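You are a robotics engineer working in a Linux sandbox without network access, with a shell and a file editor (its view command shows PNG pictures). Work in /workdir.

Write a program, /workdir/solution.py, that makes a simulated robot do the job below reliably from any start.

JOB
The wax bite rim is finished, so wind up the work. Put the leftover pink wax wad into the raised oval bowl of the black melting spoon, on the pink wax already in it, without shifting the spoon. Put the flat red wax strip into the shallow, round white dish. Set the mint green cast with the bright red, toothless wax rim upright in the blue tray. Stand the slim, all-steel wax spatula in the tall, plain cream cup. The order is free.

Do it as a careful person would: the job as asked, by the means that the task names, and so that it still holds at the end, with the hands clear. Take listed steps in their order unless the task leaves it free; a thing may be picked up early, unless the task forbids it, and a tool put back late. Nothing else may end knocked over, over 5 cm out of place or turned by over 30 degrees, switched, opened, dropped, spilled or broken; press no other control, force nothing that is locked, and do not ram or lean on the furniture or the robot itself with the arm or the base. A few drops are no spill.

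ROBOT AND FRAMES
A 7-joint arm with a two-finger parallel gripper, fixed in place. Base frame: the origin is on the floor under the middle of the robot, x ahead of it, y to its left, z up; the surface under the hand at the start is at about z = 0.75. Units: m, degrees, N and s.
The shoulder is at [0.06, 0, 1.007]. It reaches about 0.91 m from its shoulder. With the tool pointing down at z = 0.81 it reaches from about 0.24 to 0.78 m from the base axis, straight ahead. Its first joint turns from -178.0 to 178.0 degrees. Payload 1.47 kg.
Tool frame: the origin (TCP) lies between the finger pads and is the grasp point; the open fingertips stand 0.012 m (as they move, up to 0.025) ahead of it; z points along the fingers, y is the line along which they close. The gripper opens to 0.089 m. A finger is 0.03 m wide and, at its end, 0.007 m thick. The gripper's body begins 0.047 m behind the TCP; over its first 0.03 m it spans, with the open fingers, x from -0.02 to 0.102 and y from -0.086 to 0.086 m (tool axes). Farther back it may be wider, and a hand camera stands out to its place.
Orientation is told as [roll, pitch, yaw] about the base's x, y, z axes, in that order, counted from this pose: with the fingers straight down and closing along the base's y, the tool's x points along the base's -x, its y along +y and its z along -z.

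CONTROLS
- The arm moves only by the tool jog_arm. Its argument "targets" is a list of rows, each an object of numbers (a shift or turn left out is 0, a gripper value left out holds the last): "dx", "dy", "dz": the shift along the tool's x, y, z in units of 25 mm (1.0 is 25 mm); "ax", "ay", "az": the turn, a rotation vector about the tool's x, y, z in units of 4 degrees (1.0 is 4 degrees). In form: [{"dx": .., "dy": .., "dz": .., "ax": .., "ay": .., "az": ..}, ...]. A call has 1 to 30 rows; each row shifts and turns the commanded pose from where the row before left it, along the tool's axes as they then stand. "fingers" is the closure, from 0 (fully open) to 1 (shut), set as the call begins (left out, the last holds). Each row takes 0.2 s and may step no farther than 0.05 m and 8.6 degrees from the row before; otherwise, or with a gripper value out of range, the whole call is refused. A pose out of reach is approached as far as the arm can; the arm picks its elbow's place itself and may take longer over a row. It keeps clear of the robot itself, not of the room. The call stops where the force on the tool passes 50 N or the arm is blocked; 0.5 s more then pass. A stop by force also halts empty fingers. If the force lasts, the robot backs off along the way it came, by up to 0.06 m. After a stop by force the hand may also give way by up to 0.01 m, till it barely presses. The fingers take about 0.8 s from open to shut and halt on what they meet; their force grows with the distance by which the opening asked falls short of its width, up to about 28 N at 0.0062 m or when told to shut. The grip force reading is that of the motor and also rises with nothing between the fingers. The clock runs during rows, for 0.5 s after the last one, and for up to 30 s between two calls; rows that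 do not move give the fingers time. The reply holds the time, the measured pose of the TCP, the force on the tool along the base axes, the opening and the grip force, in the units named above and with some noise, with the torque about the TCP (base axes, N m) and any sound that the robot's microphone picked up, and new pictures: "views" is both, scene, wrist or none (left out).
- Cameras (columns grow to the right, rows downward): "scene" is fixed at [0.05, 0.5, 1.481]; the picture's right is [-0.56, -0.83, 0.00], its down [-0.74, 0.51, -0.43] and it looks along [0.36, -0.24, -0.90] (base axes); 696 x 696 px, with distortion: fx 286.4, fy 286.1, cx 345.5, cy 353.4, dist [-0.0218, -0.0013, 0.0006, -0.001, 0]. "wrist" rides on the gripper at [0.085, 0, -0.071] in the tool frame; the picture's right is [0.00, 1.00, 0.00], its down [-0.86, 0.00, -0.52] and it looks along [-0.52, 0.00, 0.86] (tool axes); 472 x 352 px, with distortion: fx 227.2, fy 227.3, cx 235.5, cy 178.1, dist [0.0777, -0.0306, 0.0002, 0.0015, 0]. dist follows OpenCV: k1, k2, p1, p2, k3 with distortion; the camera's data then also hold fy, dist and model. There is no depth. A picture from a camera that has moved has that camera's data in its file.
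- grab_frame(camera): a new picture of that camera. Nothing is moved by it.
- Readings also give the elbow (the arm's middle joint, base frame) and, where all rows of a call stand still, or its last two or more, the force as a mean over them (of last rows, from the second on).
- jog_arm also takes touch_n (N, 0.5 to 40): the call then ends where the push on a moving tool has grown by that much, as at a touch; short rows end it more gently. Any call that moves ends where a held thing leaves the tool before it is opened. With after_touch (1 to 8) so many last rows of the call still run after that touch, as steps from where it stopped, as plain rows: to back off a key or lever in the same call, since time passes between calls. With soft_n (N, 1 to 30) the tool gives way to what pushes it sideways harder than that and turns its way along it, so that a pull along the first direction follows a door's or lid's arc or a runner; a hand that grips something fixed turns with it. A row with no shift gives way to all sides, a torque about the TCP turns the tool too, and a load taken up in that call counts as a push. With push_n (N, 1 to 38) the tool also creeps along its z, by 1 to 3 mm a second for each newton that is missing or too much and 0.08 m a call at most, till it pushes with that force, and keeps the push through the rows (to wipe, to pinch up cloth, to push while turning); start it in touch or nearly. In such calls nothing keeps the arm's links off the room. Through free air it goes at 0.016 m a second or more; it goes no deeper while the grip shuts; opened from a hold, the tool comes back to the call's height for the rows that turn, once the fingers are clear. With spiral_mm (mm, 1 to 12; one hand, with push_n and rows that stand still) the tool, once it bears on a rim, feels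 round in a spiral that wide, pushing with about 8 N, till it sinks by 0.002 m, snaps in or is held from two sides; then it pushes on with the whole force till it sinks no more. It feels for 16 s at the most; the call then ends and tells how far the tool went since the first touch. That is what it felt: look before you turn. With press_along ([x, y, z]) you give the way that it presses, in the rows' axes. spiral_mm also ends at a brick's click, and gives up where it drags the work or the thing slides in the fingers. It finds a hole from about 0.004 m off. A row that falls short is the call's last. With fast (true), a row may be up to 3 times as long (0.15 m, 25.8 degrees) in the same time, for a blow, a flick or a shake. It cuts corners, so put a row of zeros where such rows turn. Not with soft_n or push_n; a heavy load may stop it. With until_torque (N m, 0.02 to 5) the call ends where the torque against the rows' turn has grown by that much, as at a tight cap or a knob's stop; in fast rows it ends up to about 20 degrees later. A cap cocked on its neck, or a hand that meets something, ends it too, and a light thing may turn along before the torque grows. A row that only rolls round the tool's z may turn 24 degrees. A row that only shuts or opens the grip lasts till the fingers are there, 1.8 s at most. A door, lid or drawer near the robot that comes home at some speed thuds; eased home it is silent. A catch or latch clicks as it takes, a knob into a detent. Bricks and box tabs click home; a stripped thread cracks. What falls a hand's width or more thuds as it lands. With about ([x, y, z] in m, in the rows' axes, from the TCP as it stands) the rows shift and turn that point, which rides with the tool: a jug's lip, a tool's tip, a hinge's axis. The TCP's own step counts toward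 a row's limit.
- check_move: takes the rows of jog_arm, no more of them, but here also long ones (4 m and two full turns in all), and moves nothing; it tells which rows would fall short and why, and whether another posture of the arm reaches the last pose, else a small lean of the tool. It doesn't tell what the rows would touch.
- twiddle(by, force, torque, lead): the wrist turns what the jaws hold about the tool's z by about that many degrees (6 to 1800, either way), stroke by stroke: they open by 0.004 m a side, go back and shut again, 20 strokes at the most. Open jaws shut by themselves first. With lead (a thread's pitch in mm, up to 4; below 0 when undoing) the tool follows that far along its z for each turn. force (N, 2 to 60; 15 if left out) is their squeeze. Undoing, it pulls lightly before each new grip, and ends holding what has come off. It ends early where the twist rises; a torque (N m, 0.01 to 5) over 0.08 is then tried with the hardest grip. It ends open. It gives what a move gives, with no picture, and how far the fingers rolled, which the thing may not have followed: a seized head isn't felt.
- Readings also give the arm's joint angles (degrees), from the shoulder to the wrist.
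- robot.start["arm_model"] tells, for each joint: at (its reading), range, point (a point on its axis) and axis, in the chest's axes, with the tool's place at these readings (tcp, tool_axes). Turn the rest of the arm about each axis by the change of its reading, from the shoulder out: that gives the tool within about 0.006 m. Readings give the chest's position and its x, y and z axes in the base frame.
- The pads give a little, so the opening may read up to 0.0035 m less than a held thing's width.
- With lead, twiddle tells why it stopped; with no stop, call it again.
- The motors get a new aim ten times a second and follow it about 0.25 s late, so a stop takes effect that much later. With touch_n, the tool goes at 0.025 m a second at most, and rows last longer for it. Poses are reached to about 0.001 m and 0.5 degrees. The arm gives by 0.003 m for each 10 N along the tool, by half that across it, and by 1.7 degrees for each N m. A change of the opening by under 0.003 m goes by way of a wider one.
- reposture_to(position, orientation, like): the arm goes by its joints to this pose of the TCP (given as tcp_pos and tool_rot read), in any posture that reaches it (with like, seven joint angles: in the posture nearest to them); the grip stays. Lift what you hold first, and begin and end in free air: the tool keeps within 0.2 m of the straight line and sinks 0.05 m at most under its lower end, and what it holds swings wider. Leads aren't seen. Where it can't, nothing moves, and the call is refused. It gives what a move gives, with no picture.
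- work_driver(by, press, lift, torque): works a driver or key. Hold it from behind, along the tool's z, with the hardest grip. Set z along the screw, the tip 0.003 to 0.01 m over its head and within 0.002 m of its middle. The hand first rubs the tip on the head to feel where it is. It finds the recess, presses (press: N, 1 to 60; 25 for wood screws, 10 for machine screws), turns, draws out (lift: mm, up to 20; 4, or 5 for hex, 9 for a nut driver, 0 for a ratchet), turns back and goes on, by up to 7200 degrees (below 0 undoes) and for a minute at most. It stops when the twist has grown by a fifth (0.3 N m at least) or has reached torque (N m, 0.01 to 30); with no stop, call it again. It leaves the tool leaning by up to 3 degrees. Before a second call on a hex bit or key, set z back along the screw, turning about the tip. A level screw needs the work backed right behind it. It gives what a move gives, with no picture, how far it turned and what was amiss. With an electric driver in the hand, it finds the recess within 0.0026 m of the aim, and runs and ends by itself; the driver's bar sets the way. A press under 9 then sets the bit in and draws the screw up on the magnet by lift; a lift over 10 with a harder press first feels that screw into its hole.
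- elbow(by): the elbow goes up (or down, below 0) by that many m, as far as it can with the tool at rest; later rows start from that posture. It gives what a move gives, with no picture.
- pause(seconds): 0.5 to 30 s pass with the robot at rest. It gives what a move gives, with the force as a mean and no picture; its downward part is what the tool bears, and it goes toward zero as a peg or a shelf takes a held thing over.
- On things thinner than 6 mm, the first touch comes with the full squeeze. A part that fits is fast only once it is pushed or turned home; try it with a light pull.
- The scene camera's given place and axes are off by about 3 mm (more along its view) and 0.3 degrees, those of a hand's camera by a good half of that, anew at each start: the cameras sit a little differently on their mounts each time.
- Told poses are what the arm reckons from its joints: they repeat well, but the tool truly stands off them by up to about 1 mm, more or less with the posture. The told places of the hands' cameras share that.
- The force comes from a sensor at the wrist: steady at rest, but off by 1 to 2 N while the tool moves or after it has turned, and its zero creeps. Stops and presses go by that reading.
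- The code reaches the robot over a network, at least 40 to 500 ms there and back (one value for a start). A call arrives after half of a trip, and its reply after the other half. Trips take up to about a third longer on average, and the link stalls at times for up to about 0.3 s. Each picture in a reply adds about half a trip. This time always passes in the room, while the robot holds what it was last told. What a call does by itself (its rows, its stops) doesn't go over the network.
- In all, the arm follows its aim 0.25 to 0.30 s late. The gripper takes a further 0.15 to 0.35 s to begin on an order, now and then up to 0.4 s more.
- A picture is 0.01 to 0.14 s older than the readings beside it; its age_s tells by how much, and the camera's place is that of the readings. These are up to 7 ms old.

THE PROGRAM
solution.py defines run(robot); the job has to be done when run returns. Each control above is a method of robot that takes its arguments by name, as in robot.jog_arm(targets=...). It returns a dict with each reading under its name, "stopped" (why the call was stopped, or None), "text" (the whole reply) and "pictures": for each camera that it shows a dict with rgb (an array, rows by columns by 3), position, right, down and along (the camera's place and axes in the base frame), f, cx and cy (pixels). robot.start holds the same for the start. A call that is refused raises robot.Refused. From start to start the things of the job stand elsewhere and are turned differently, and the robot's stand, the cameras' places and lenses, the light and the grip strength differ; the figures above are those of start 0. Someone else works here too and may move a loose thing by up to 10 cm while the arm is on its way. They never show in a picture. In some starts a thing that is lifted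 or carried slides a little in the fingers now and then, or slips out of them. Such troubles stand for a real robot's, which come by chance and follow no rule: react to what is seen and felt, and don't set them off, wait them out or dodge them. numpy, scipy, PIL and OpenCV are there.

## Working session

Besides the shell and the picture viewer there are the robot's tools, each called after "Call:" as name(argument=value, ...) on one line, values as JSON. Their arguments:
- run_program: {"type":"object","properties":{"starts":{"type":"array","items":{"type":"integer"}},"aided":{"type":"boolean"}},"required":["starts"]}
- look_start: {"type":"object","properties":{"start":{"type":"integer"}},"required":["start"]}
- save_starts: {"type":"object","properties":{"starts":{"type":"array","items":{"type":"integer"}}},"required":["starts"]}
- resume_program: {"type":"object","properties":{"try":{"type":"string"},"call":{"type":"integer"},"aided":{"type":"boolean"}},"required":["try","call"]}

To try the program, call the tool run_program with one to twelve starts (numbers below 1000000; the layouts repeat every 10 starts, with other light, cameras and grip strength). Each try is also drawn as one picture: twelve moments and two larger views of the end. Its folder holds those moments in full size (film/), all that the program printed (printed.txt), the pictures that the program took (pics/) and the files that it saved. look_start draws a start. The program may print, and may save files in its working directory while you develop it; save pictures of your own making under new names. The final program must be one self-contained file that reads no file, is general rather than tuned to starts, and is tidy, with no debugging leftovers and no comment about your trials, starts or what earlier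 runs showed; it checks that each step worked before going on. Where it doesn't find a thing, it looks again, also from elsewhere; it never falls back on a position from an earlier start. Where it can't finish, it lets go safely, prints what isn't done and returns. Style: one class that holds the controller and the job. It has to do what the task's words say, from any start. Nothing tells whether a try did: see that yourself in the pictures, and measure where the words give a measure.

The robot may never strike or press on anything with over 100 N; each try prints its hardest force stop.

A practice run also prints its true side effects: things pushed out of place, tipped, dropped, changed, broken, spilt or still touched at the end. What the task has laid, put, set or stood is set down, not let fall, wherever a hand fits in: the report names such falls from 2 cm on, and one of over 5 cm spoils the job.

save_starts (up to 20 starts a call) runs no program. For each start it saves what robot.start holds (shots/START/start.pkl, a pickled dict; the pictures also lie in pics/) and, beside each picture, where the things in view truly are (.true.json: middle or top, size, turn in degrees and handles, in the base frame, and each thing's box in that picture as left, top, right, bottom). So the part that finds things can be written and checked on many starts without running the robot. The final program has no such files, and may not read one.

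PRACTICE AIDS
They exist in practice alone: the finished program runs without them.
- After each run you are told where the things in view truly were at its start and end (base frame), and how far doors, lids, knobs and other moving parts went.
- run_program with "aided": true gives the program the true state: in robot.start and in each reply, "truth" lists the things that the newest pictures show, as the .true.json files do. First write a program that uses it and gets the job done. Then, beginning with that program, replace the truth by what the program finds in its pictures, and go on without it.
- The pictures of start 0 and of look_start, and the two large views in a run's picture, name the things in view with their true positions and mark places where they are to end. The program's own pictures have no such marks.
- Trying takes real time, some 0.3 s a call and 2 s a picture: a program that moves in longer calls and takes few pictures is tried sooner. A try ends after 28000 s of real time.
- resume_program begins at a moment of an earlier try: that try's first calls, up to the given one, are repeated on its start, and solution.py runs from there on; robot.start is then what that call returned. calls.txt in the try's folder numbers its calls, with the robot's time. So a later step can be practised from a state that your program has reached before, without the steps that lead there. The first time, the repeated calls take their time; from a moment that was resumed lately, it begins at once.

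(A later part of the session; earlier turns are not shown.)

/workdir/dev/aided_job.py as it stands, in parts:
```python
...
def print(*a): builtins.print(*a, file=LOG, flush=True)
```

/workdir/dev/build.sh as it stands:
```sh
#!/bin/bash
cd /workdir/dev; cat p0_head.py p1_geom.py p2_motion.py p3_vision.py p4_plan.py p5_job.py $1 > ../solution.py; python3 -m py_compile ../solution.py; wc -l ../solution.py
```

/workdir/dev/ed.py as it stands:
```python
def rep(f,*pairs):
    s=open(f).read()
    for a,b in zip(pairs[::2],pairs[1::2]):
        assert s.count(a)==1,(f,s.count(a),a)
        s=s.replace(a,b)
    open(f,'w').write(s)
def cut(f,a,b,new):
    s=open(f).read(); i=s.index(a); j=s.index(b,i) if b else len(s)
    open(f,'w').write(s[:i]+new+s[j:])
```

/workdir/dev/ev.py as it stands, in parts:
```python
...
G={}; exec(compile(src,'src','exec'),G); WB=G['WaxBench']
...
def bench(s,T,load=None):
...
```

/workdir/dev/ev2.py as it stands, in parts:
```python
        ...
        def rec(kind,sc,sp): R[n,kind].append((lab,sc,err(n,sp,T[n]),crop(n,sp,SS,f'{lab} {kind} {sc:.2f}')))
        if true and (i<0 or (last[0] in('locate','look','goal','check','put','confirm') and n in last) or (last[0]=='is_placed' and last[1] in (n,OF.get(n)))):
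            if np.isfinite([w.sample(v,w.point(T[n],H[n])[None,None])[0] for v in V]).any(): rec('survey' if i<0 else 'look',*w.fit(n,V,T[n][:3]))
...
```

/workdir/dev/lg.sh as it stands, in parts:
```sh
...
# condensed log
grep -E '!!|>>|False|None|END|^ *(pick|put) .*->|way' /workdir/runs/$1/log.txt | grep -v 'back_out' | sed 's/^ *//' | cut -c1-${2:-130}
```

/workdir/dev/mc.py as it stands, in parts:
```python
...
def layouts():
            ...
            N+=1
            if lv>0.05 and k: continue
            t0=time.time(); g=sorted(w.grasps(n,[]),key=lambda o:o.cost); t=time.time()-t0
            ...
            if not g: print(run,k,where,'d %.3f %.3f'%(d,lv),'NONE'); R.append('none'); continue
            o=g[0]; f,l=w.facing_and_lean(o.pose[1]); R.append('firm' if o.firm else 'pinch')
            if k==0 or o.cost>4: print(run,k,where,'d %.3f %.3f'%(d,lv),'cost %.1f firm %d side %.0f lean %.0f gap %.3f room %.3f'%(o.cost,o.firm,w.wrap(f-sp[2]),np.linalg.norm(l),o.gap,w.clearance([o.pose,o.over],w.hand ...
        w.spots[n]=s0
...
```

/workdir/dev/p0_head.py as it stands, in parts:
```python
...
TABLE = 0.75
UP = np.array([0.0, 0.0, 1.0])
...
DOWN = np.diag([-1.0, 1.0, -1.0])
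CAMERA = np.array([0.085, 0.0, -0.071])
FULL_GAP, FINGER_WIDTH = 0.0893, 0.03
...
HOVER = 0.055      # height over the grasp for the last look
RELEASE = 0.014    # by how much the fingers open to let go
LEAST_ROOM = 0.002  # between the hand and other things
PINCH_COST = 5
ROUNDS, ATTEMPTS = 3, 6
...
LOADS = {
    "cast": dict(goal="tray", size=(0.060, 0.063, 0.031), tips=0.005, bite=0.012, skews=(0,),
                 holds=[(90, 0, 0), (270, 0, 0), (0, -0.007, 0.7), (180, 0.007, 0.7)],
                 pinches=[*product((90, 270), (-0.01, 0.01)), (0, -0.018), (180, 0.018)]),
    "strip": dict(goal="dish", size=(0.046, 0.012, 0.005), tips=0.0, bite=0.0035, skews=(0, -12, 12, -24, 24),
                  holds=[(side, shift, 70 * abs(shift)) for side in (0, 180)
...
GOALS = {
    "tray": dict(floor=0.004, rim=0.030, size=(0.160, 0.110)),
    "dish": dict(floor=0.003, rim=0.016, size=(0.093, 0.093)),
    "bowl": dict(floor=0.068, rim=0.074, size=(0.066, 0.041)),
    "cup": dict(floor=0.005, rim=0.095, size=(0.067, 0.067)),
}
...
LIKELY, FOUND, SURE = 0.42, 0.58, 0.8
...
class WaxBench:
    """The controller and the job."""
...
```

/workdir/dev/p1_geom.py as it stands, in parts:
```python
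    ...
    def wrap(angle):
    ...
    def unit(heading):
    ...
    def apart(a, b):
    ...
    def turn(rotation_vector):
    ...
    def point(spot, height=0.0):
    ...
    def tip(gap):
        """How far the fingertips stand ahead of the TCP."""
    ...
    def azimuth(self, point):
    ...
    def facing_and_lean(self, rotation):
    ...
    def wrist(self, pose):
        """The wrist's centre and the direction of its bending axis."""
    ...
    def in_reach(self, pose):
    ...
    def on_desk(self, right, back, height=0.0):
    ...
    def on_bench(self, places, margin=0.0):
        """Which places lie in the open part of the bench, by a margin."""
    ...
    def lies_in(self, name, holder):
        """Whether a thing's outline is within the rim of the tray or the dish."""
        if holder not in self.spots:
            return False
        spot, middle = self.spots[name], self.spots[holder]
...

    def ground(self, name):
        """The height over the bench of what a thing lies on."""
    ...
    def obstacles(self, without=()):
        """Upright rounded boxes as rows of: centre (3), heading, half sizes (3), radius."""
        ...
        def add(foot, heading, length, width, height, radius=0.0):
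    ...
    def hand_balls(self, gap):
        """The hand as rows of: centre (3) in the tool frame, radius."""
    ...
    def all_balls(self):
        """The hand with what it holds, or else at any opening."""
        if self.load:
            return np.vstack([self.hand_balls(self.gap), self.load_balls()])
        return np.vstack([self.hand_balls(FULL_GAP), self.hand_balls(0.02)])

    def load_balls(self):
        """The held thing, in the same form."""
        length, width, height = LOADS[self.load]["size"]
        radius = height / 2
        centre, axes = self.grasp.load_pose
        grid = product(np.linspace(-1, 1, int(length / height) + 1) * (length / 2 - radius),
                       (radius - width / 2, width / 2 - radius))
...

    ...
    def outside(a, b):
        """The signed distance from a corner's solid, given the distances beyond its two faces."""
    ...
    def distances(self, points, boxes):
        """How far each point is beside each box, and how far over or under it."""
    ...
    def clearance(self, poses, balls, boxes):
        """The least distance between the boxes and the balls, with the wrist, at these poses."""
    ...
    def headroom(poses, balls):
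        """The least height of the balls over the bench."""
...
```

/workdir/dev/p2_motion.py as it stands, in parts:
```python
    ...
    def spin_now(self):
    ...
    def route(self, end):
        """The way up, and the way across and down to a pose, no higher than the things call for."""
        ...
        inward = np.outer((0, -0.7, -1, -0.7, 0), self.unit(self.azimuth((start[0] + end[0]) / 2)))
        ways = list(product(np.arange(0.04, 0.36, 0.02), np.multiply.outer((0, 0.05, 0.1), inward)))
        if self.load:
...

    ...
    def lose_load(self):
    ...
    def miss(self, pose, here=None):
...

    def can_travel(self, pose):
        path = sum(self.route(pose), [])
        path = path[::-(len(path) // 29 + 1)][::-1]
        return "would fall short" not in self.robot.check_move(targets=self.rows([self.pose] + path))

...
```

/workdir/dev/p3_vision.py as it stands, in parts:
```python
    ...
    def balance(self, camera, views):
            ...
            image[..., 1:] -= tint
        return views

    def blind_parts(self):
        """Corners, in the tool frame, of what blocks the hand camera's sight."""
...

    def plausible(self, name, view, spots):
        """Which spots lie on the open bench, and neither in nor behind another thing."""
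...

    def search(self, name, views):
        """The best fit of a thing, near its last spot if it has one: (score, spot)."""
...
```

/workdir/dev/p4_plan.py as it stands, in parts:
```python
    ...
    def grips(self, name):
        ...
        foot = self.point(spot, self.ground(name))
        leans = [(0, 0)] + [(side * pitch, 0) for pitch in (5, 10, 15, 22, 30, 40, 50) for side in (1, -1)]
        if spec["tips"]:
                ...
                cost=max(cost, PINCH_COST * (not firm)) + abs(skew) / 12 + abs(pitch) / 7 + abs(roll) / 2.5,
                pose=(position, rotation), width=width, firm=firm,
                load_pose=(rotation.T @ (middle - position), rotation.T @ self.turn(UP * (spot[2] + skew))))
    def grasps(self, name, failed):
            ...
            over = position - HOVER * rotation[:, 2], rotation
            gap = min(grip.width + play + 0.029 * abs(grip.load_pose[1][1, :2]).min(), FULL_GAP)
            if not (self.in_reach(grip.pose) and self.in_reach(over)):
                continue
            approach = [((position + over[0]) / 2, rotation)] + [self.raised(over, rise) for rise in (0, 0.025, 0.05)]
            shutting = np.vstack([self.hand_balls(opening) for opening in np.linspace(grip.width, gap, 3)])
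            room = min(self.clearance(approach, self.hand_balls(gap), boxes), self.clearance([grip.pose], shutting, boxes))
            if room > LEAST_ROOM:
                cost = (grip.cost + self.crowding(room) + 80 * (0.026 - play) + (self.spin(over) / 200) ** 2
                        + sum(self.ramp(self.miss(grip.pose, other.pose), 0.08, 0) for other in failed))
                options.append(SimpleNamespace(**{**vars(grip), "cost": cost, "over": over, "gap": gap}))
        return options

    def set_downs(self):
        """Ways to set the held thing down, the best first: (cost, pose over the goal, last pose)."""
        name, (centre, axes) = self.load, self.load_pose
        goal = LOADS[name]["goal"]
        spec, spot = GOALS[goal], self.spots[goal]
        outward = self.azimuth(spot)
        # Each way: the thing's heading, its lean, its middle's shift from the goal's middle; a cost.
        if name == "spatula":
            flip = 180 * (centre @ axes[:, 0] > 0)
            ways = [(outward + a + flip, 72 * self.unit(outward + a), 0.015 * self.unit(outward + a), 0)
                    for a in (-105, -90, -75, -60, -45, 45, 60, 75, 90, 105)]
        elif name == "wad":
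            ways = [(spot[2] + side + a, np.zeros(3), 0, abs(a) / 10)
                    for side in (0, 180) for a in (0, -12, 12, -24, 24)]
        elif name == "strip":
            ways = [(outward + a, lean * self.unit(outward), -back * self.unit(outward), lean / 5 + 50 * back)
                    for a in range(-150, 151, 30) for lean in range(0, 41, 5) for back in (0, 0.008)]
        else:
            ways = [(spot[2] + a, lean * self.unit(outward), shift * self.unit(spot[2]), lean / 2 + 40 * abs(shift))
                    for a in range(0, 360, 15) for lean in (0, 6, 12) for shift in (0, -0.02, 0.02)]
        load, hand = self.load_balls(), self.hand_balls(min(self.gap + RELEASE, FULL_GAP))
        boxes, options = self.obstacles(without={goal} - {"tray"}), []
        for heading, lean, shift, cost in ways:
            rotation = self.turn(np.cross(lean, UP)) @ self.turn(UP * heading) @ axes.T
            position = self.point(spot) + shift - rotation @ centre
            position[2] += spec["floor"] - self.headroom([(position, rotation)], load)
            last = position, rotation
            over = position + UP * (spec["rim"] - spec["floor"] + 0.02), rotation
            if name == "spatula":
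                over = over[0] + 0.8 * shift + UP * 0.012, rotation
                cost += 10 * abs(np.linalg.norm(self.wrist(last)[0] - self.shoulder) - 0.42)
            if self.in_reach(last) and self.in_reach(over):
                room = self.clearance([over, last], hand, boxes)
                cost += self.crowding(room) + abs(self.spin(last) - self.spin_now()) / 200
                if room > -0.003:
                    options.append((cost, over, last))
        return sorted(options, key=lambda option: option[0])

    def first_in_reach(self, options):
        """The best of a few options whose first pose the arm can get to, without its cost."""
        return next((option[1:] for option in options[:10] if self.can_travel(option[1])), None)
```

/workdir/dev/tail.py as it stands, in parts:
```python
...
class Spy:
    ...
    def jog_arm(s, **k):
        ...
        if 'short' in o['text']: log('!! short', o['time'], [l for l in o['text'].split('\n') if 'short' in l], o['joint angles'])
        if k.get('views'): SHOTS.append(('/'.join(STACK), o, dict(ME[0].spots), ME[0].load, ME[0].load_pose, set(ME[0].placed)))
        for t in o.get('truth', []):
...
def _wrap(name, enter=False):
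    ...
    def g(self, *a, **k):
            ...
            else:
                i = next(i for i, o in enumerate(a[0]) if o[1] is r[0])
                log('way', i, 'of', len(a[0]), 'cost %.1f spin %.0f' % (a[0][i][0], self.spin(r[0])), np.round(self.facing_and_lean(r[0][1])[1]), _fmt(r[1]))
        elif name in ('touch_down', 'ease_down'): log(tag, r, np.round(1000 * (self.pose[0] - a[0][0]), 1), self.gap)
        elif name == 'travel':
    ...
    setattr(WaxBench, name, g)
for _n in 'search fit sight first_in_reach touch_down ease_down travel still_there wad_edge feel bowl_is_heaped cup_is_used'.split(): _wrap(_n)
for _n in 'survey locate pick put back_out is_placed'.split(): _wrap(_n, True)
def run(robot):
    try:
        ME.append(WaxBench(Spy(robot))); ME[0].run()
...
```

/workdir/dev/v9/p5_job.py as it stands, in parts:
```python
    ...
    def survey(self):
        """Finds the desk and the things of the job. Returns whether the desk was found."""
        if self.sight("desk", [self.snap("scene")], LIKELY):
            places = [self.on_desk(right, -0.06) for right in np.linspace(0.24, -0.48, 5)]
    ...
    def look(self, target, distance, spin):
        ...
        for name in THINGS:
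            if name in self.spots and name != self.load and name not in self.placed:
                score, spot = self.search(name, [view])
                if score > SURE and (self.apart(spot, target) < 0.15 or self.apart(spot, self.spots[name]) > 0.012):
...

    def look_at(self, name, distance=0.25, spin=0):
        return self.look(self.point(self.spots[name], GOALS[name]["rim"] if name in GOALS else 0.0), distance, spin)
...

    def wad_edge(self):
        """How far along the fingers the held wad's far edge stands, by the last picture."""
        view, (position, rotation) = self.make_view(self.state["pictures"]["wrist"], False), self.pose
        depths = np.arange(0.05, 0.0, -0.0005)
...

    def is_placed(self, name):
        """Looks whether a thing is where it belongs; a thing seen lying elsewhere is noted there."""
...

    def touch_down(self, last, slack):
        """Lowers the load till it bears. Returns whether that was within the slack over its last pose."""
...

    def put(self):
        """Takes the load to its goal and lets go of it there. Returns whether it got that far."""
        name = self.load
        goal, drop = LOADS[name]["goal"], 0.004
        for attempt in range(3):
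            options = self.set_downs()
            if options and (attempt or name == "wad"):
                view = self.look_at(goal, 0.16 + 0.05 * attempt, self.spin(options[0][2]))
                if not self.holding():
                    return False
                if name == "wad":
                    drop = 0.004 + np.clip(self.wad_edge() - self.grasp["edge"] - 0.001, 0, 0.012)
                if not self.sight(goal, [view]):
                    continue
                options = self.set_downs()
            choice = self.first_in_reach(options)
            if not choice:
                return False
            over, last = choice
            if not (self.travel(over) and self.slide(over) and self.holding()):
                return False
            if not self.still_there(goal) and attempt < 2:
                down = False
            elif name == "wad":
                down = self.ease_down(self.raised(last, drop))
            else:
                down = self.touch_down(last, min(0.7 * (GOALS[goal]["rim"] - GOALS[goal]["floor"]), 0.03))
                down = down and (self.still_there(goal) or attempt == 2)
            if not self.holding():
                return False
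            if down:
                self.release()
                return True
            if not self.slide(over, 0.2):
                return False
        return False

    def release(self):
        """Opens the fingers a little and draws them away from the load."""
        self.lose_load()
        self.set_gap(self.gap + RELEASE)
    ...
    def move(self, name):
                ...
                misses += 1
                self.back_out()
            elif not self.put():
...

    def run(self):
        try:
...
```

View /tmp/a.png

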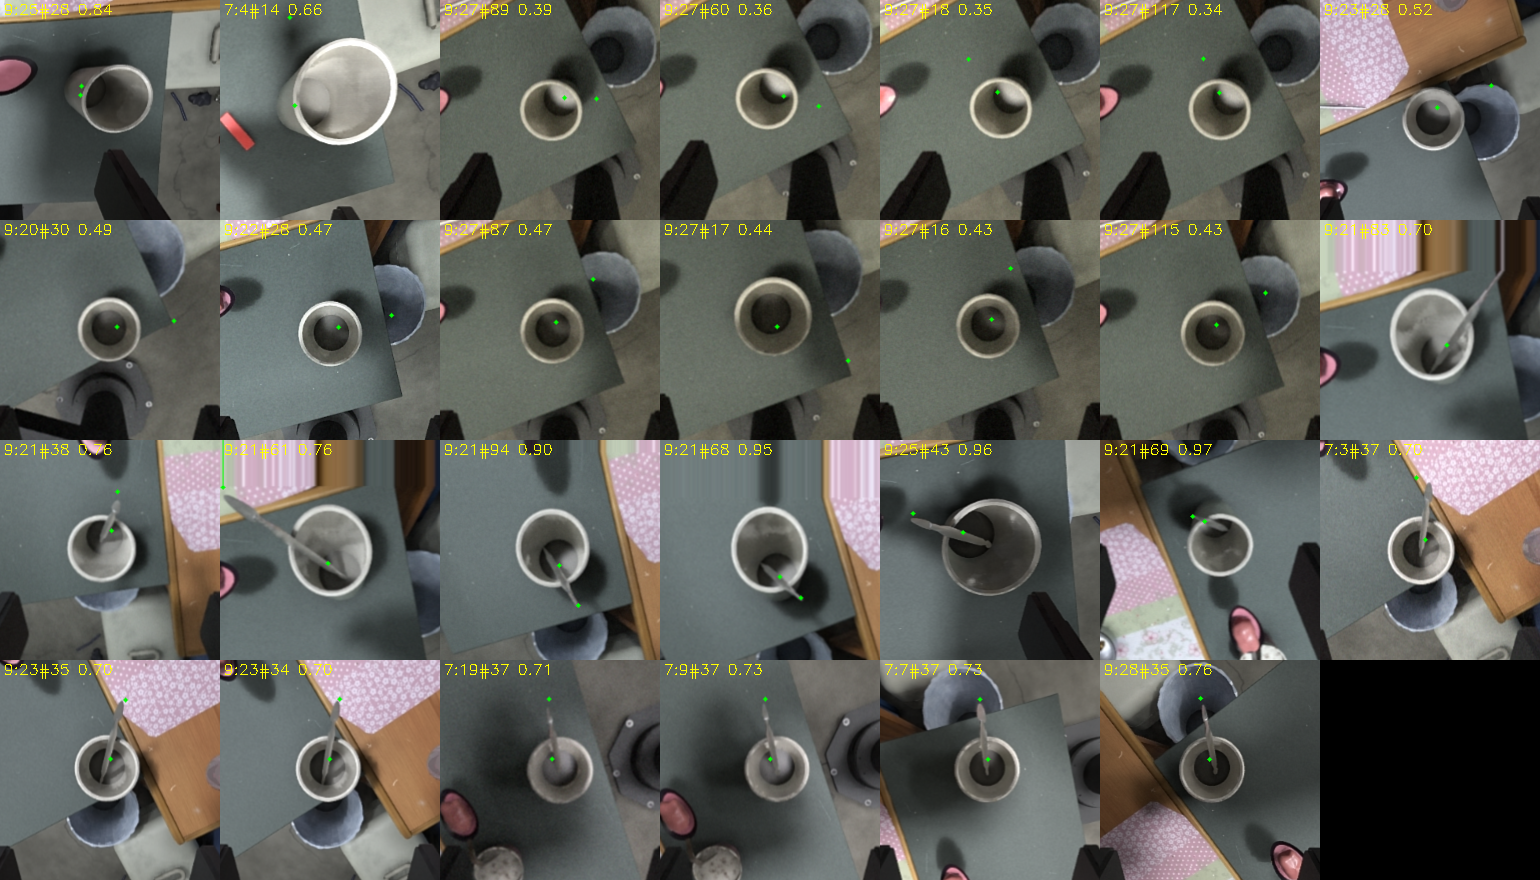

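```bash
cd /workdir/dev && python - <<'E'
from ed import *
rep('p1_geom.py','''        if holder not in self.spots:
''','''        if holder not in self.spots or holder not in ("tray", "dish"):
''')
cut('p3_vision.py','    def plausible(self','    def search','''    def sight_room(self, name, eye, spots):
        """By how much the line of sight to a thing clears the other things, for each spot."""
        height = GOALS[name]["rim"] if name in GOALS else LOADS[name]["size"][2]
        tops = np.reshape(spots, (-1, 3)) * (1, 1, 0) + UP * (TABLE + height)
        rays = eye - tops
        lines = tops + np.minimum(np.arange(0, 0.1, 0.008)[:, None, None] / rays[:, 2:], 1) * rays
        boxes = self.obstacles(without=[name, "tray", "dish", *(LOADS if name in GOALS else ())])
        boxes = boxes[boxes[:, 2] < TABLE + GOALS["cup"]["rim"]]
        return self.outside(*self.distances(lines, boxes)).min((0, 2), initial=1)

    def plausible(self, name, view, spots):
        """Which spots lie on the open bench, and neither in nor behind another thing."""
        if name == "desk":
            return abs(self.wrap(spots[:, 2] + 90 - self.heading((spots - self.shoulder).T))) < 65
        return (self.sight_room(name, self.eye(view), spots) > 0.002) & self.on_bench(spots)

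''')
rep('p4_plan.py','''            if room > LEAST_ROOM:
                cost = (grip.cost + self.crowding(room) + 80 * (0.026 - play) + (self.spin(over) / 200) ** 2
''','''            if room > LEAST_ROOM:
                hidden = self.sight_room(name, position + rotation @ CAMERA, self.spots[name])[0] < HIDDEN
                cost = (grip.cost + self.crowding(room) + hidden + 80 * (0.026 - play) + (self.spin(over) / 200) ** 2
''')
rep('p0_head.py','PINCH_COST = 5','HIDDEN = 0.008      # a line of sight with less room than this may be blocked\nPINCH_COST = 5')
cut('p4_plan.py','    def set_downs',None,'''    def set_downs(self):
        """Ways to set the held thing down in its goal: cost, last pose and the pose over it."""
        name, (centre, axes) = self.load, self.grasp.load_pose
        goal = LOADS[name]["goal"]
        spec, spot = GOALS[goal], self.spots[goal]
        outward = self.azimuth(spot)
        # Each way: the thing's heading, its lean, its middle's shift from the goal's middle; a cost.
        if name == "spatula":
            flip = 180 * (centre @ axes[:, 0] > 0)
            ways = [(outward + a + flip, 72 * self.unit(outward + a), 0.015 * self.unit(outward + a), 0)
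                    for a in (-105, -90, -75, -60, -45, -20, 0, 20, 45, 60, 75, 90, 105)]
        elif name == "wad":
            ways = [(spot[2] + side + a, np.zeros(3), 0, abs(a) / 10)
                    for side in (0, 180) for a in (0, -12, 12, -24, 24)]
        elif name == "strip":
            offset = 0.3 * (centre - (0, 0, self.tip(self.gap))) @ axes[:, 0]
            ways = [(outward + a, lean * self.unit(outward), offset * self.unit(outward + a) - back * self.unit(outward),
                     lean / 5 + 50 * back) for a in range(-180, 180, 30) for lean in range(0, 41, 5) for back in (0, 0.008)]
        else:
            ways = [(spot[2] + a, lean * self.unit(outward), shift * self.unit(spot[2]), lean / 2 + 40 * abs(shift))
                    for a in range(0, 360, 15) for lean in (0, 6, 12) for shift in (0, -0.02, 0.02)]
        load, hand = self.load_balls(), self.hand_balls(min(self.gap + RELEASE, FULL_GAP))
        boxes, options = self.obstacles(without={goal} & {"bowl", "cup"}), []
        for heading, lean, shift, cost in ways:
            rotation = self.turn(np.cross(lean, UP)) @ self.turn(UP * heading) @ axes.T
            position = self.point(spot) + shift - rotation @ centre
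            position[2] += spec["floor"] - self.headroom([(position, rotation)], load)
            last = position, rotation
            over = self.raised(last, spec["rim"] - spec["floor"] + 0.02)
            if name == "spatula":
                over = over[0] + 0.8 * shift + UP * 0.012, rotation
                cost += 10 * abs(np.linalg.norm(self.wrist(last)[0] - self.shoulder) - 0.42)
            if self.in_reach(last) and self.in_reach(over):
                room = self.clearance([over, last], np.vstack([hand, load]), boxes)
                cost += self.crowding(room) + abs(self.spin(last) - self.spin_now()) / 200
                if room > 0:
                    options.append(SimpleNamespace(cost=cost, pose=last, over=over))
        return options

    def ways_out(self):
        """Ways to draw the held thing, low and level, to where it lies free."""
        start, balls, boxes, options = self.pose, self.all_balls(), self.obstacles(), []
        least = min(self.clearance([start], balls, boxes), LEAST_ROOM) - 0.001
        load, hand = self.load_balls(), self.hand_balls(min(self.gap + RELEASE, FULL_GAP))
        for lift, side, distance in product((0.004, 0.02, 0.045), range(0, 360, 20), (0.03, 0.055, 0.08, 0.11)):
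            lifted, last = self.raised(start, lift), (start[0] + distance * self.unit(side), start[1])
            over = self.raised(last, lift)
            places = last[0] + load[:, :3] @ last[1].T
            if not (self.in_reach(self.raised(last, HOVER)) and self.on_bench(places, 0.015).all()):
                continue
            rooms = [self.clearance([(p, start[1])], balls, boxes) for p in np.linspace(lifted[0], over[0], 8)]
            rooms += [self.clearance([self.raised(last, rise)], hand, boxes) for rise in (0, 0.025, 0.05, 0.075)]
            free = (self.distances(places, boxes[boxes[:, 2] < TABLE + 0.2])[0] - load[:, 3:]).min()
            if min(rooms) > least:
                cost = np.mean([*map(self.crowding, rooms)]) + 150 * max(0.0, 0.05 - free) + 10 * (distance + lift)
                options.append(SimpleNamespace(cost=cost, pose=last, over=over, lifted=lifted))
        return options

    def first_in_reach(self, options):
        """The cheapest of the options that the arm can get to."""
        options = sorted(options, key=lambda option: option.cost)
        for _ in range(12):
            if not options or self.can_travel(options[0].over, options[0].pose):
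                return options[0] if options else None
            options = [option for option in options if self.miss(option.pose, options[0].pose) > 0.008]
        return None

''')
rep('p2_motion.py','''    def can_travel(self, pose):
        path = sum(self.route(pose), [])
        path = path[::-(len(path) // 29 + 1)][::-1]
''','''    def can_travel(self, pose, onward):
        path = sum(self.route(pose), [])
        path = path[::-(len(path) // 28 + 1)][::-1] + [onward]
''','''        ways = list(product(np.arange(0.04, 0.36, 0.02),''','''        lowest = 0.04 if all(goal in self.spots for goal in GOALS) else 0.22
        ways = list(product(np.arange(lowest, 0.36, 0.02),''')
rep('p5_job.py','[self.snap("scene")], LIKELY)','self.balance("scene", [self.snap("scene")]), LIKELY)',
'''        return views

    def survey''','''        return self.balance("wrist", views)

    def survey''','name not in self.placed:\n                score','name not in self.released:\n                score',
'self.make_view(self.state["pictures"]["wrist"], False)','self.make_view("wrist")')
cut('p5_job.py','    def look_at','    def wad_edge','''    def look_at(self, name, distance, spin=0, aside=0.0):
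        height = GOALS[name]["rim"] if name in GOALS else 0.0
        return self.look(self.point(self.spots[name], height) + aside, distance, spin)

    def confirm(self, name):
        """Looks from one side after another, till a view shows the thing where it was seen last."""
        for side, offset in ((90, 0.04), (270, 0.04), (270, 0.11), (0, 0.11), (90, 0.11), (180, 0.11)):
            last = self.spots[name]
            view = self.look_at(name, 0.23 + 0.4 * offset, aside=offset * self.unit(last[2] + side))
            if self.sight(name, [view]) and self.apart(last, self.spots[name]) < 0.012:
                return True
        return False

    def locate(self, name):
        """Finds a thing from close by: where it was, or else all over the bench."""
        if name in self.spots and self.confirm(name):
            return True
        self.spots.pop(name, None)
        rights, leads = np.linspace(0.2, -0.55, 5), []
        for right, back in [*product(rights, [0.07]), *product(rights[::-1], [-0.17])]:
            leads.append(self.search(name, [self.look(self.on_desk(right, back), 0.3, 0)]))
            if leads[-1][0] > SURE:
                break
        for score, spot in sorted(leads, key=lambda lead: -lead[0])[:3]:
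            if score > LIKELY:
                self.spots[name] = spot
                if self.confirm(name):
                    return True
        self.spots.pop(name, None)
        return False

    def still_there(self, name):
        """Whether a thing that the hand has come close to is at its spot, as far as can be seen."""
        spot = self.spots[name]
        if name == "cup":
            # The fingers hide the cup from the hand camera, and the arm may hide it from the other.
            score, seen = self.search(name, [self.snap("scene")])
            return score < FOUND or self.apart(seen, spot) < 0.025
        view = self.snap()
        if self.sight_room(name, self.eye(view), spot)[0] < HIDDEN:
            return True
        score, seen = self.fit(name, [view], spot, share=0.2)
        return score > LIKELY and self.apart(seen, spot) < 0.006 + 0.15 * {**LOADS, **GOALS}[name]["size"][0]

''')
cut('p5_job.py','    def is_placed','    def touch_down','''    def shows_placed(self, name, view):
        if name == "wad":
            return self.bowl_is_heaped(view)
        if name == "spatula":
            return self.cup_is_used(view)
        return self.sight(name, [view]) and self.lies_in(name, LOADS[name]["goal"])

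    def check(self, name):
        """Looks straight down into a thing's goal. Notes and returns whether the thing is in it."""
        goal = LOADS[name]["goal"]
        self.placed.discard(name)
        for spin in (self.spin_now(), 0, -90):
            last = self.spots[goal]
            view = self.look_at(goal, 0.24, spin)
            if self.sight(goal, [view]) and self.apart(last, self.spots[goal]) < 0.02 and self.shows_placed(name, view):
                self.placed.add(name)
                return True
        return False

    # ------------------------------------------------------------------ handling

    @staticmethod
    def raised(pose, height):
        return pose[0] + UP * height, pose[1]

    def holding(self):
        """Whether the fingers have halted at about the width that was to be grasped."""
        return abs(self.gap - self.grasp.width) < 0.002 + 0.2 * self.grasp.width

    def reach_round(self, name):
        """Lowers the open fingers round a thing. Returns whether they got there, with it between them."""
        pose = self.grasp.pose
        if not self.slide((pose[0] - 0.008 * pose[1][:, 2], pose[1]), 0.1, touch_n=4):
            return False
        if LOADS[name]["tips"]:
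            self.slide(pose)
        else:
            # A thin thing is pinched at the very surface; the fingertips advance as they shut.
            self.feel(pose[0] + 0.007 * pose[1][:, 2] - self.pose[0], 2)
            self.shift(UP * 0.0005 - (self.tip(self.grasp.width) - self.tip(self.gap)) * pose[1][:, 2])
        return self.miss(pose) < 0.006 and self.still_there(name)

    def pick(self, name, grasp):
        """Shuts the fingers on a thing. Returns whether they hold it; if not, they have backed off."""
        self.grasp = grasp
        self.set_gap(grasp.gap)
        if not (self.travel(grasp.over, grasp.gap) and self.slide(grasp.over) and self.still_there(name)):
            return False
        if self.reach_round(name):
            self.set_gap(0)
            if self.holding():
                self.load = name
                if name == "wad":
                    self.snap()
                    grasp.edge = self.wad_edge()
                return bool(self.load)
            self.set_gap(grasp.gap)
        self.slide(grasp.over, 0.3)
        return False

''')
cut('p5_job.py','    def put(self','    def run(self','''    def put(self):
        """Takes the load to its goal and lets go of it there. Returns whether it got that far."""
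        name = self.load
        goal, drop = LOADS[name]["goal"], 0.004
        if not self.shift(UP * 0.02):
            return False
        for attempt in range(3):
            way = self.first_in_reach(self.set_downs())
            if way and (attempt or name == "wad"):
                view = self.look_at(goal, 0.16 + 0.05 * attempt, self.spin(way.pose))
                if not self.holding():
                    return False
                if name == "wad":
                    drop = 0.004 + np.clip(self.wad_edge() - self.grasp.edge - 0.001, 0, 0.012)
                if not self.sight(goal, [view]):
                    continue
                way = self.first_in_reach(self.set_downs())
            if not (way and self.travel(way.over) and self.slide(way.over) and self.holding()):
                return False
            if not self.still_there(goal) and attempt < 2:
                down = False
            elif name == "wad":
                down = self.ease_down(self.raised(way.pose, drop))
            else:
                down = self.touch_down(way.pose, min(0.7 * (GOALS[goal]["rim"] - GOALS[goal]["floor"]), 0.03))
                down = down and (self.still_there(goal) or attempt == 2)
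            if not self.holding():
                return False
            if down:
                self.release()
                return True
            if not self.slide(way.over, 0.2):
                return False
        return False

    def release(self):
        """Opens the fingers a little and draws them away from the load."""
        self.lose_load()
        self.set_gap(self.gap + RELEASE)
        axis = self.pose[1][:, 2]
        if self.pose[0][2] > TABLE + GOALS["cup"]["rim"] and axis[2] > -0.8:
            self.shift(-0.06 * axis, 0.3)
        self.shift(UP * 0.05, 0.3)

    def can_carry(self):
        """Whether the load is held firmly and nothing hangs over it."""
        poses = [self.raised(self.pose, rise) for rise in (0.04, 0.05, 0.06, 0.07)]
        return self.grasp.firm and self.clearance(poses, self.all_balls(), self.obstacles()) > LEAST_ROOM

    def draw_out(self):
        """Lays the load down nearby, with room for a proper grasp. Returns whether it got there."""
        way = min(self.ways_out(), key=lambda option: option.cost, default=None)
        if way and self.slide(way.lifted, 0.2) and self.slide(way.over, 0.1, touch_n=4) and self.touch_down(way.pose, 0.01):
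            self.release()
            return True
        return False

    def lay_back(self):
        """After a step that went wrong: lays what is still held back where it was."""
        if self.load:
            self.set_gap(0)
        if self.load and self.miss(self.grasp.pose) > 0.006:
            if self.grasp.firm and self.travel(self.raised(self.grasp.pose, 0.03)):
                self.touch_down(self.grasp.pose, 0.03)
            elif self.load:
                self.feel(UP * (TABLE - self.pose[0][2]), 3, 0.004)
        if self.load:
            self.release()

    # ------------------------------------------------------------------ the job

    def move(self, name):
        """Brings one thing to its place, and begins again if it is moved away or slips."""
        goal, failed = LOADS[name]["goal"], []
        self.right_elbow()
        if not self.locate(goal):
            return
        for _ in range(ATTEMPTS):
            self.right_elbow()
            if not self.locate(name) or self.lies_in(name, goal):
                self.check(name)
                return
            grasp = self.first_in_reach(self.grasps(name, failed))
            if not grasp:
                return
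            if not self.pick(name, grasp):
                failed.append(grasp)
            elif self.can_carry():
                if self.put() and self.check(name):
                    return
            elif not self.draw_out():
                failed.append(grasp)
            if self.load:
                failed.append(grasp)
                self.lay_back()
                if not self.locate(goal):
                    return

    def work(self):
        for _ in range(ROUNDS):
            for name in LOADS:
                if name not in self.placed:
                    self.move(name)
            self.right_elbow()
            if all([name in self.placed and self.check(name) for name in reversed(LOADS)]):
                return

''')
rep('p5_job.py','self.back_out()','self.lay_back()')
rep('tail.py',"ME[0].load_pose, set","ME[0].grasp and ME[0].grasp.load_pose, set",
"""                i = next(i for i, o in enumerate(a[0]) if o[1] is r[0])
                log('way', i, 'of', len(a[0]), 'cost %.1f spin %.0f' % (a[0][i][0], self.spin(r[0])), np.round(self.facing_and_lean(r[0][1])[1]), _fmt(r[1]))
""","""                log('way', sum(o.cost < r.cost for o in a[0]), 'of', len(a[0]), 'cost %.1f spin %.0f lean %.0f' % (r.cost, self.spin(r.pose), np.linalg.norm(self.facing_and_lean(r.pose[1])[1])),
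                    *(('gap %.3f w %.3f' % (r.gap, r.width), 'firm' if r.firm else 'PINCH', 'x %.3f' % r.load_pose[0][0]) if hasattr(r, 'gap') else (_fmt(r.pose[0]),)))
""","'survey locate pick put back_out is_placed'","'survey locate pick put lay_back draw_out check'","bowl_is_heaped cup","reach_round can_carry bowl_is_heaped cup")
E
sed -i "s/(pick|put) /(pick|put|draw_out) /" lg.sh; sed -i "s/last\[0\]=='is_placed'/last[0] in('is_placed','check')/" ev2.py
./build.sh tail.py && python -c "import sys; sys.path.insert(0,'..'); import solution" && cat > pl.py <<'E'
from mc import *
def hold(w,n,o):
    w.load,w.grasp=n,o; st=dict(w.state); p=o.pose; st['finger_gap']=o.width; st['tcp_pos']=p[0]; st['tool_rot']=Rot.from_matrix(p[1]@DOWN.T).as_euler('xyz',degrees=True); st['joint angles']=[0]*6+[-w.spin(p)]; w.state=st
best=lambda L: min(L,key=lambda o:o.cost,default=None)
if __name__=='__main__':
  for run,w in layouts():
    for n in G['LOADS']:
        t0=time.time(); o=best(w.grasps(n,[])); t1=time.time()
        if not o: print(run,n,'NONE'); continue
        f,l=w.facing_and_lean(o.pose[1]); hold(w,n,o); c=w.can_carry()
        d=best(w.set_downs() if c else w.ways_out()); t2=time.time()
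        print(run,n,'cost %.1f side %.0f lean %.0f gap %.3f x %.3f'%(o.cost,w.wrap(f-w.spots[n][2]),np.linalg.norm(l),o.gap,o.load_pose[0][0]),'| %s %.1f lean %.0f'%('down' if c else 'OUT',d.cost,np.linalg.norm(w.facing_and_lean(d.pose[1])[1])),'' if c else (d.over[0]-o.pose[0]),'t %.1f %.1f'%(t1-t0,t2-t1))
        w.load=None; w.released.add(n); w.spots[n]=w.spots[G['LOADS'][n]['goal']]
E
python pl.py
```

```text
1309 ../solution.py
20 cast cost 0.7 side 90 lean 5 gap 0.086 x 0.001 | down 0.7 lean 5  t 0.6 0.1
20 strip cost 0.0 side -180 lean 0 gap 0.038 x 0.000 | down 0.7 lean 0  t 3.2 0.1
20 wad cost 0.0 side -180 lean 0 gap 0.052 x 0.000 | down 0.3 lean 0  t 2.4 0.0
20 spatula cost 0.1 side 0 lean 0 gap 0.032 x -0.040 | down 0.6 lean 72  t 0.6 0.0
21 cast cost 1.5 side -180 lean 0 gap 0.089 x -0.007 | down 0.8 lean 0  t 0.2 0.1
21 strip cost 0.2 side -180 lean 0 gap 0.038 x 0.000 | down 4.2 lean 15  t 3.3 0.1
21 wad cost 0.0 side -180 lean 0 gap 0.052 x 0.000 | down 0.4 lean 0  t 2.0 0.0
21 spatula cost 1.0 side -0 lean 0 gap 0.032 x -0.040 | down 0.8 lean 72  t 0.2 0.0
22 cast cost 1.8 side -90 lean 10 gap 0.086 x -0.002 | down 0.6 lean 10  t 0.3 0.1
22 strip cost 0.2 side 0 lean 0 gap 0.038 x 0.000 | down 4.1 lean 10  t 3.4 0.1
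22 wad cost 0.8 side 0 lean 0 gap 0.052 x 0.000 | down 0.3 lean 0  t 1.5 0.0
22 spatula cost 0.2 side 0 lean 0 gap 0.032 x -0.040 | down 0.1 lean 72  t 0.7 0.0
23 cast cost 2.0 side -180 lean 5 gap 0.089 x -0.008 | down 0.3 lean 5  t 0.5 0.1
23 strip cost 0.0 side -180 lean 0 gap 0.038 x 0.000 | down 0.7 lean 0  t 3.1 0.1
23 wad cost 0.1 side 0 lean 0 gap 0.052 x 0.000 | down 0.1 lean 0  t 1.9 0.0
23 spatula cost 0.1 side 0 lean 0 gap 0.032 x -0.040 | down 0.1 lean 72  t 0.6 0.0
24 cast cost 0.7 side -90 lean 0 gap 0.086 x 0.000 | down 0.5 lean 0  t 0.5 0.1
24 strip cost 4.0 side 12 lean 5 gap 0.038 x 0.019 | down 4.4 lean 11  t 2.1 0.1
24 wad cost 1.1 side 0 lean 0 gap 0.052 x 0.000 | down 0.2 lean 0  t 2.3 0.0
24 spatula cost 0.2 side 0 lean 0 gap 0.032 x -0.040 | down 0.9 lean 72  t 0.7 0.0
25 cast cost 0.6 side -90 lean 0 gap 0.086 x 0.000 | down 0.5 lean 0  t 0.5 0.1
25 strip cost 6.6 side 90 lean 0 gap 0.072 x -0.012 | OUT 2.1 lean 0 [-0.019  0.108  0.02 ] t 2.3 0.4
25 wad cost 0.0 side 0 lean 0 gap 0.052 x 0.000 | down 0.3 lean 0  t 2.3 0.0
25 spatula cost 0.1 side -180 lean 0 gap 0.032 x -0.040 | down 0.9 lean 72  t 0.6 0.0
26 cast cost 0.6 side -90 lean 0 gap 0.086 x 0.000 | down 0.5 lean 0  t 0.5 0.1
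26 strip cost 1.7 side -180 lean 0 gap 0.038 x -0.019 | down 3.5 lean 10  t 2.9 0.1
26 wad cost 0.2 side 0 lean 0 gap 0.052 x 0.000 | down 0.0 lean 0  t 2.2 0.0
26 spatula cost 0.2 side 0 lean 0 gap 0.032 x -0.040 | down 0.3 lean 72  t 0.7 0.0
27 cast cost 0.6 side -90 lean 0 gap 0.086 x 0.000 | down 0.6 lean 0  t 0.5 0.1
27 strip cost 0.2 side 0 lean 0 gap 0.038 x 0.000 | down 1.9 lean 5  t 3.4 0.1
27 wad cost 0.0 side 0 lean 0 gap 0.052 x 0.000 | down 0.3 lean 0  t 2.2 0.0
27 spatula cost 0.2 side -180 lean 0 gap 0.032 x -0.040 | down 0.1 lean 72  t 0.7 0.0
28 cast cost 0.0 side 90 lean 0 gap 0.086 x 0.000 | down 0.5 lean 0  t 0.6 0.1
28 strip cost 0.0 side -180 lean 0 gap 0.038 x 0.000 | down 0.8 lean 0  t 2.8 0.1
28 wad cost 0.0 side -180 lean 0 gap 0.052 x 0.000 | down 0.3 lean 0  t 2.2 0.0
28 spatula cost 0.1 side -180 lean 0 gap 0.032 x -0.040 | down 0.9 lean 72  t 0.7 0.0
29 cast cost 0.9 side -180 lean 0 gap 0.089 x -0.007 | down 0.3 lean 0  t 0.5 0.1
29 strip cost 0.1 side -180 lean 0 gap 0.038 x 0.000 | down 1.8 lean 5  t 3.9 0.1
29 wad cost 4.2 side 90 lean 0 gap 0.066 x 0.000 | down 0.5 lean 0  t 1.6 0.0
29 spatula cost 0.8 side -180 lean 5 gap 0.032 x -0.040 | down 0.2 lean 77  t 0.4 0.0
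```

```bash
cd /workdir/dev && python - <<'E'
from ed import *
rep('p4_plan.py','(5, 10, 15, 22, 30, 40, 50)','(5, 10, 15, 22, 30, 40, 50, 60)',
'''            if not (self.in_reach(grip.pose) and self.in_reach(over)):
                continue
''','''            hand = self.hand_balls(gap)
            if not (self.in_reach(grip.pose) and self.in_reach(over)
                    and self.headroom([grip.pose], hand[hand[:, 2] < -0.03]) > 0.004):
                continue
''','self.clearance(approach, self.hand_balls(gap), boxes)','self.clearance(approach, hand, boxes)')
rep('mc.py',"""            o=g[0]; f,l""","""            o=g[0]; st=w.state; hold(w,n,o); c=w.can_carry(); d2=best(w.set_downs() if c else w.ways_out()); w.load=None; w.state=st
            if not d2: print(run,k,where,'NO WAY ON',c); R.append('stuck')
            f,l""","if __name__","""def hold(w,n,o):
    w.load,w.grasp=n,o; st=dict(w.state); p=o.pose; st['finger_gap']=o.width; st['tcp_pos']=p[0]; st['tool_rot']=Rot.from_matrix(p[1]@DOWN.T).as_euler('xyz',degrees=True); st['joint angles']=[0]*6+[-w.spin(p)]; w.state=st
best=lambda L: min(L,key=lambda o:o.cost,default=None)
if __name__""","if k==0 or o.cost>4","if o.cost>11","lv>0.05 and k","lv>0.04 and w.apart(sp,w.shoulder)<.6 and w.apart(sp,w.shoulder)>.28 and n!='spatula'")
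E
export OMP_NUM_THREADS=1 OPENBLAS_NUM_THREADS=1; time ( (python mc.py strip 1 30; python mc.py cast 1 40) > /tmp/m1 & (python mc.py wad 1 30; python mc.py spatula 1 40) > /tmp/m2; wait); cat /tmp/m1 /tmp/m2
```

```text
25 3 (0.060 -0.068) d 0.026 -0.020 NONE
25 6 (0.073 -0.085) d 0.036 -0.013 cost 16.5 firm 0 side 90 lean 60 gap 0.064 room 0.007 [-0.012  0.     0.024] t 2.3
25 16 (0.051 -0.100) d 0.021 0.003 cost 15.4 firm 0 side -66 lean 5 gap 0.057 room 0.004 [-0.012  0.     0.023] t 2.6
25 21 (0.053 -0.079) d 0.018 -0.017 cost 23.1 firm 0 side 114 lean 60 gap 0.057 room 0.004 [-0.012 -0.     0.024] t 2.5
25 22 (0.082 -0.087) d 0.032 -0.019 cost 16.8 firm 0 side 114 lean 60 gap 0.072 room 0.007 [-0.012  0.     0.024] t 2.4
25 26 (0.051 -0.084) d 0.018 -0.011 NONE
25 27 (0.073 -0.080) d 0.037 -0.020 cost 19.1 firm 0 side 156 lean 60 gap 0.023 room 0.007 [-0.002 -0.     0.042] t 2.6
strip 215 {'firm': 83, 'pinch': 7, 'none': 2}
22 18 (-0.018 0.150) d 0.006 0.006 NONE
23 34 (-0.022 0.150) d 0.005 0.005 NONE
cast 299 {'none': 2, 'firm': 262, 'pinch': 1}
23 23 (-0.141 -0.138) d 0.005 0.005 cost 12.1 firm 0 side -75 lean 10 gap 0.051 room 0.005 [ 0.01  -0.     0.023] t 1.3
26 22 (-0.079 -0.053) d 0.005 -0.003 cost 12.1 firm 0 side -75 lean 10 gap 0.066 room 0.011 [-0.009 -0.     0.024] t 1.5
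29 15 (0.083 -0.075) d 0.034 -0.020 cost 14.4 firm 0 side 165 lean 40 gap 0.052 room 0.014 [-0.003  0.     0.033] t 1.3
29 17 (0.085 -0.059) d 0.036 -0.020 cost 11.7 firm 0 side -180 lean 30 gap 0.052 room 0.012 [-0.005 -0.     0.031] t 1.4
29 29 (0.058 -0.097) d 0.030 -0.013 cost 17.7 firm 0 side 15 lean 10 gap 0.037 room 0.002 [-0.014  0.     0.025] t 1.4
wad 205 {'pinch': 7, 'firm': 78}
22 3 (0.037 -0.036) d 0.028 -0.020 cost 11.5 firm 0 side 0 lean 0 gap 0.017 room 0.006 [-0.055  0.     0.022] t 0.7
22 12 (0.045 -0.047) d 0.020 -0.019 NONE
22 20 (0.015 -0.013) d 0.019 0.019 cost 16.5 firm 0 side 0 lean 60 gap 0.017 room 0.006 [0.008 0.    0.059] t 0.5
22 28 (0.077 0.118) d 0.006 0.006 cost 17.1 firm 0 side -180 lean 5 gap 0.017 room 0.003 [ 0.054 -0.     0.028] t 0.5
23 28 (0.039 -0.033) d 0.027 -0.012 cost 15.8 firm 0 side 0 lean 30 gap 0.017 room 0.006 [-0.036 -0.     0.051] t 0.5
25 17 (0.026 0.121) d 0.008 0.008 cost 13.5 firm 0 side 0 lean 22 gap 0.017 room 0.011 [-0.048  0.     0.008] t 0.4
25 19 (0.128 -0.012) d 0.009 0.009 cost 12.6 firm 0 side -180 lean 0 gap 0.017 room 0.003 [0.    0.    0.022] t 0.5
26 34 (0.079 0.117) d 0.006 0.006 cost 17.3 firm 0 side -180 lean 22 gap 0.017 room 0.008 [-0.062 -0.     0.003] t 0.4
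28 18 (0.100 0.122) d 0.008 0.008 cost 14.4 firm 0 side -180 lean 30 gap 0.032 room 0.012 [-0.059  0.    -0.004] t 0.4
29 12 (0.191 0.096) d 0.026 0.026 NONE
29 30 (0.178 0.156) d 0.010 0.010 NONE
spatula 253 {'firm': 240, 'pinch': 10, 'none': 3}
real	8m4.664s
user	13m35.197s
sys	0m0.823s
```

```bash
cd /workdir/dev && python - <<'E'
from ed import *
rep('p1_geom.py','''    def load_balls(self):
        """The held thing, in the same form."""
        length, width, height = LOADS[self.load]["size"]
        radius = height / 2
        centre, axes = self.grasp.load_pose
''','''    @staticmethod
    def load_balls(grasp):
        """The thing as a grasp holds it, in the same form."""
        length, width, height = LOADS[grasp.name]["size"]
        radius = height / 2
        centre, axes = grasp.load_pose
''','self.load_balls()])','self.load_balls(self.grasp)])')
s=open('p4_plan.py').read().replace('self.load_balls()','self.load_balls(self.grasp)'); open('p4_plan.py','w').write(s)
rep('p4_plan.py','pose=(position, rotation), width=width, firm=firm,','name=name, pose=(position, rotation), width=width, skew=skew, firm=firm,',
'0.029 * abs(grip.load_pose[1][1, :2]).min()','0.0005 * abs(grip.skew)',
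'''            shutting = np.vstack([self.hand_balls(opening) for opening in np.linspace(grip.width, gap, 3)])
''','''            shutting = np.vstack([self.hand_balls(opening) for opening in np.linspace(grip.width, gap, 3)]
                                 + [self.load_balls(grip)] * bool(grip.skew))
''')
E
python - <<'E'
s=open('/workdir/dev/tail.py').read()
s=s.replace('''def run(robot):
''','''def stage(w, n, rng):
    """puts a thing into a tight place"""
    if not w.locate(n): return
    s0 = w.spots[n].copy(); boxes = w.obstacles([n]); sz = LOADS[n]['size']; under = n in ('strip', 'wad') and rng.random() < 0.4
    tries = 0
    for k in range(20000):
        sp = np.append(w.on_desk(rng.uniform(-.4, .25), rng.uniform(-.25, .12))[:2], rng.uniform(0, 360))
        out = w.rings(sz, 2.7 if n in ('wad', 'cast') else 12, [0], 0, 60)[0] @ w.turn(UP * sp[2]).T + w.point(sp, sz[2] / 2)
        w.spots[n] = sp
        d = w.outside(*w.distances(out, boxes)).min(); lv = w.distances(out, boxes[boxes[:, 2] < .9])[0].min()
        if d < 0.007 or not w.on_bench(out, .01).all() or (w.ground(n) and n != 'strip') or w.lies_in(n, 'dish') or lv > (-0.004 if under else 0.012): continue
        tries += 1
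        if tries > 8: break
        g1 = w.first_in_reach([g for g in w.grasps(n, []) if not g.skew])
        w.spots[n] = s0
        if not g1 or g1.cost < 3: continue
        g0 = w.first_in_reach([g for g in w.grasps(n, []) if not g.skew and np.allclose(g.load_pose[0], g1.load_pose[0], atol=1e-5) and np.allclose(g.load_pose[1], g1.load_pose[1], atol=1e-5)])
        if not g0: continue
        dk = w.spots['desk']
        log('!! STAGE', n, 'd %.3f %.3f cost %.1f' % (d, lv, g1.cost), np.round((sp - dk)[:2] @ w.turn(UP * dk[2])[:2, :2], 3), np.round(sp, 3))
        if not w.pick(n, g0):
            if not w.locate(n): return
            s0 = w.spots[n].copy(); continue
        if w.shift(UP * .02) and w.travel(g1.over) and w.slide(w.raised(g1.pose, .008), .1, touch_n=3): w.touch_down(g1.pose, .01)
        if w.load:
            w.lose_load(); w.set_gap(g1.gap); w.slide(g1.over, .3); w.released.discard(n); log('!! STAGED', n)
        return
    w.spots[n] = s0
_move, DONE = WaxBench.move, set()
def _staged_move(w, n):
    if n not in DONE:
        DONE.add(n); stage(w, n, np.random.default_rng(int(w.robot.start['pictures']['scene']['f'] * 1000) + len(DONE)))
    _move(w, n)
WaxBench.move = _staged_move
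def run(robot):
''')
open('/workdir/dev/tail2.py','w').write(s)
E
./build.sh tail.py; python -c "import sys; sys.path.insert(0,'..'); import solution"
```

```text
1313 ../solution.py
```

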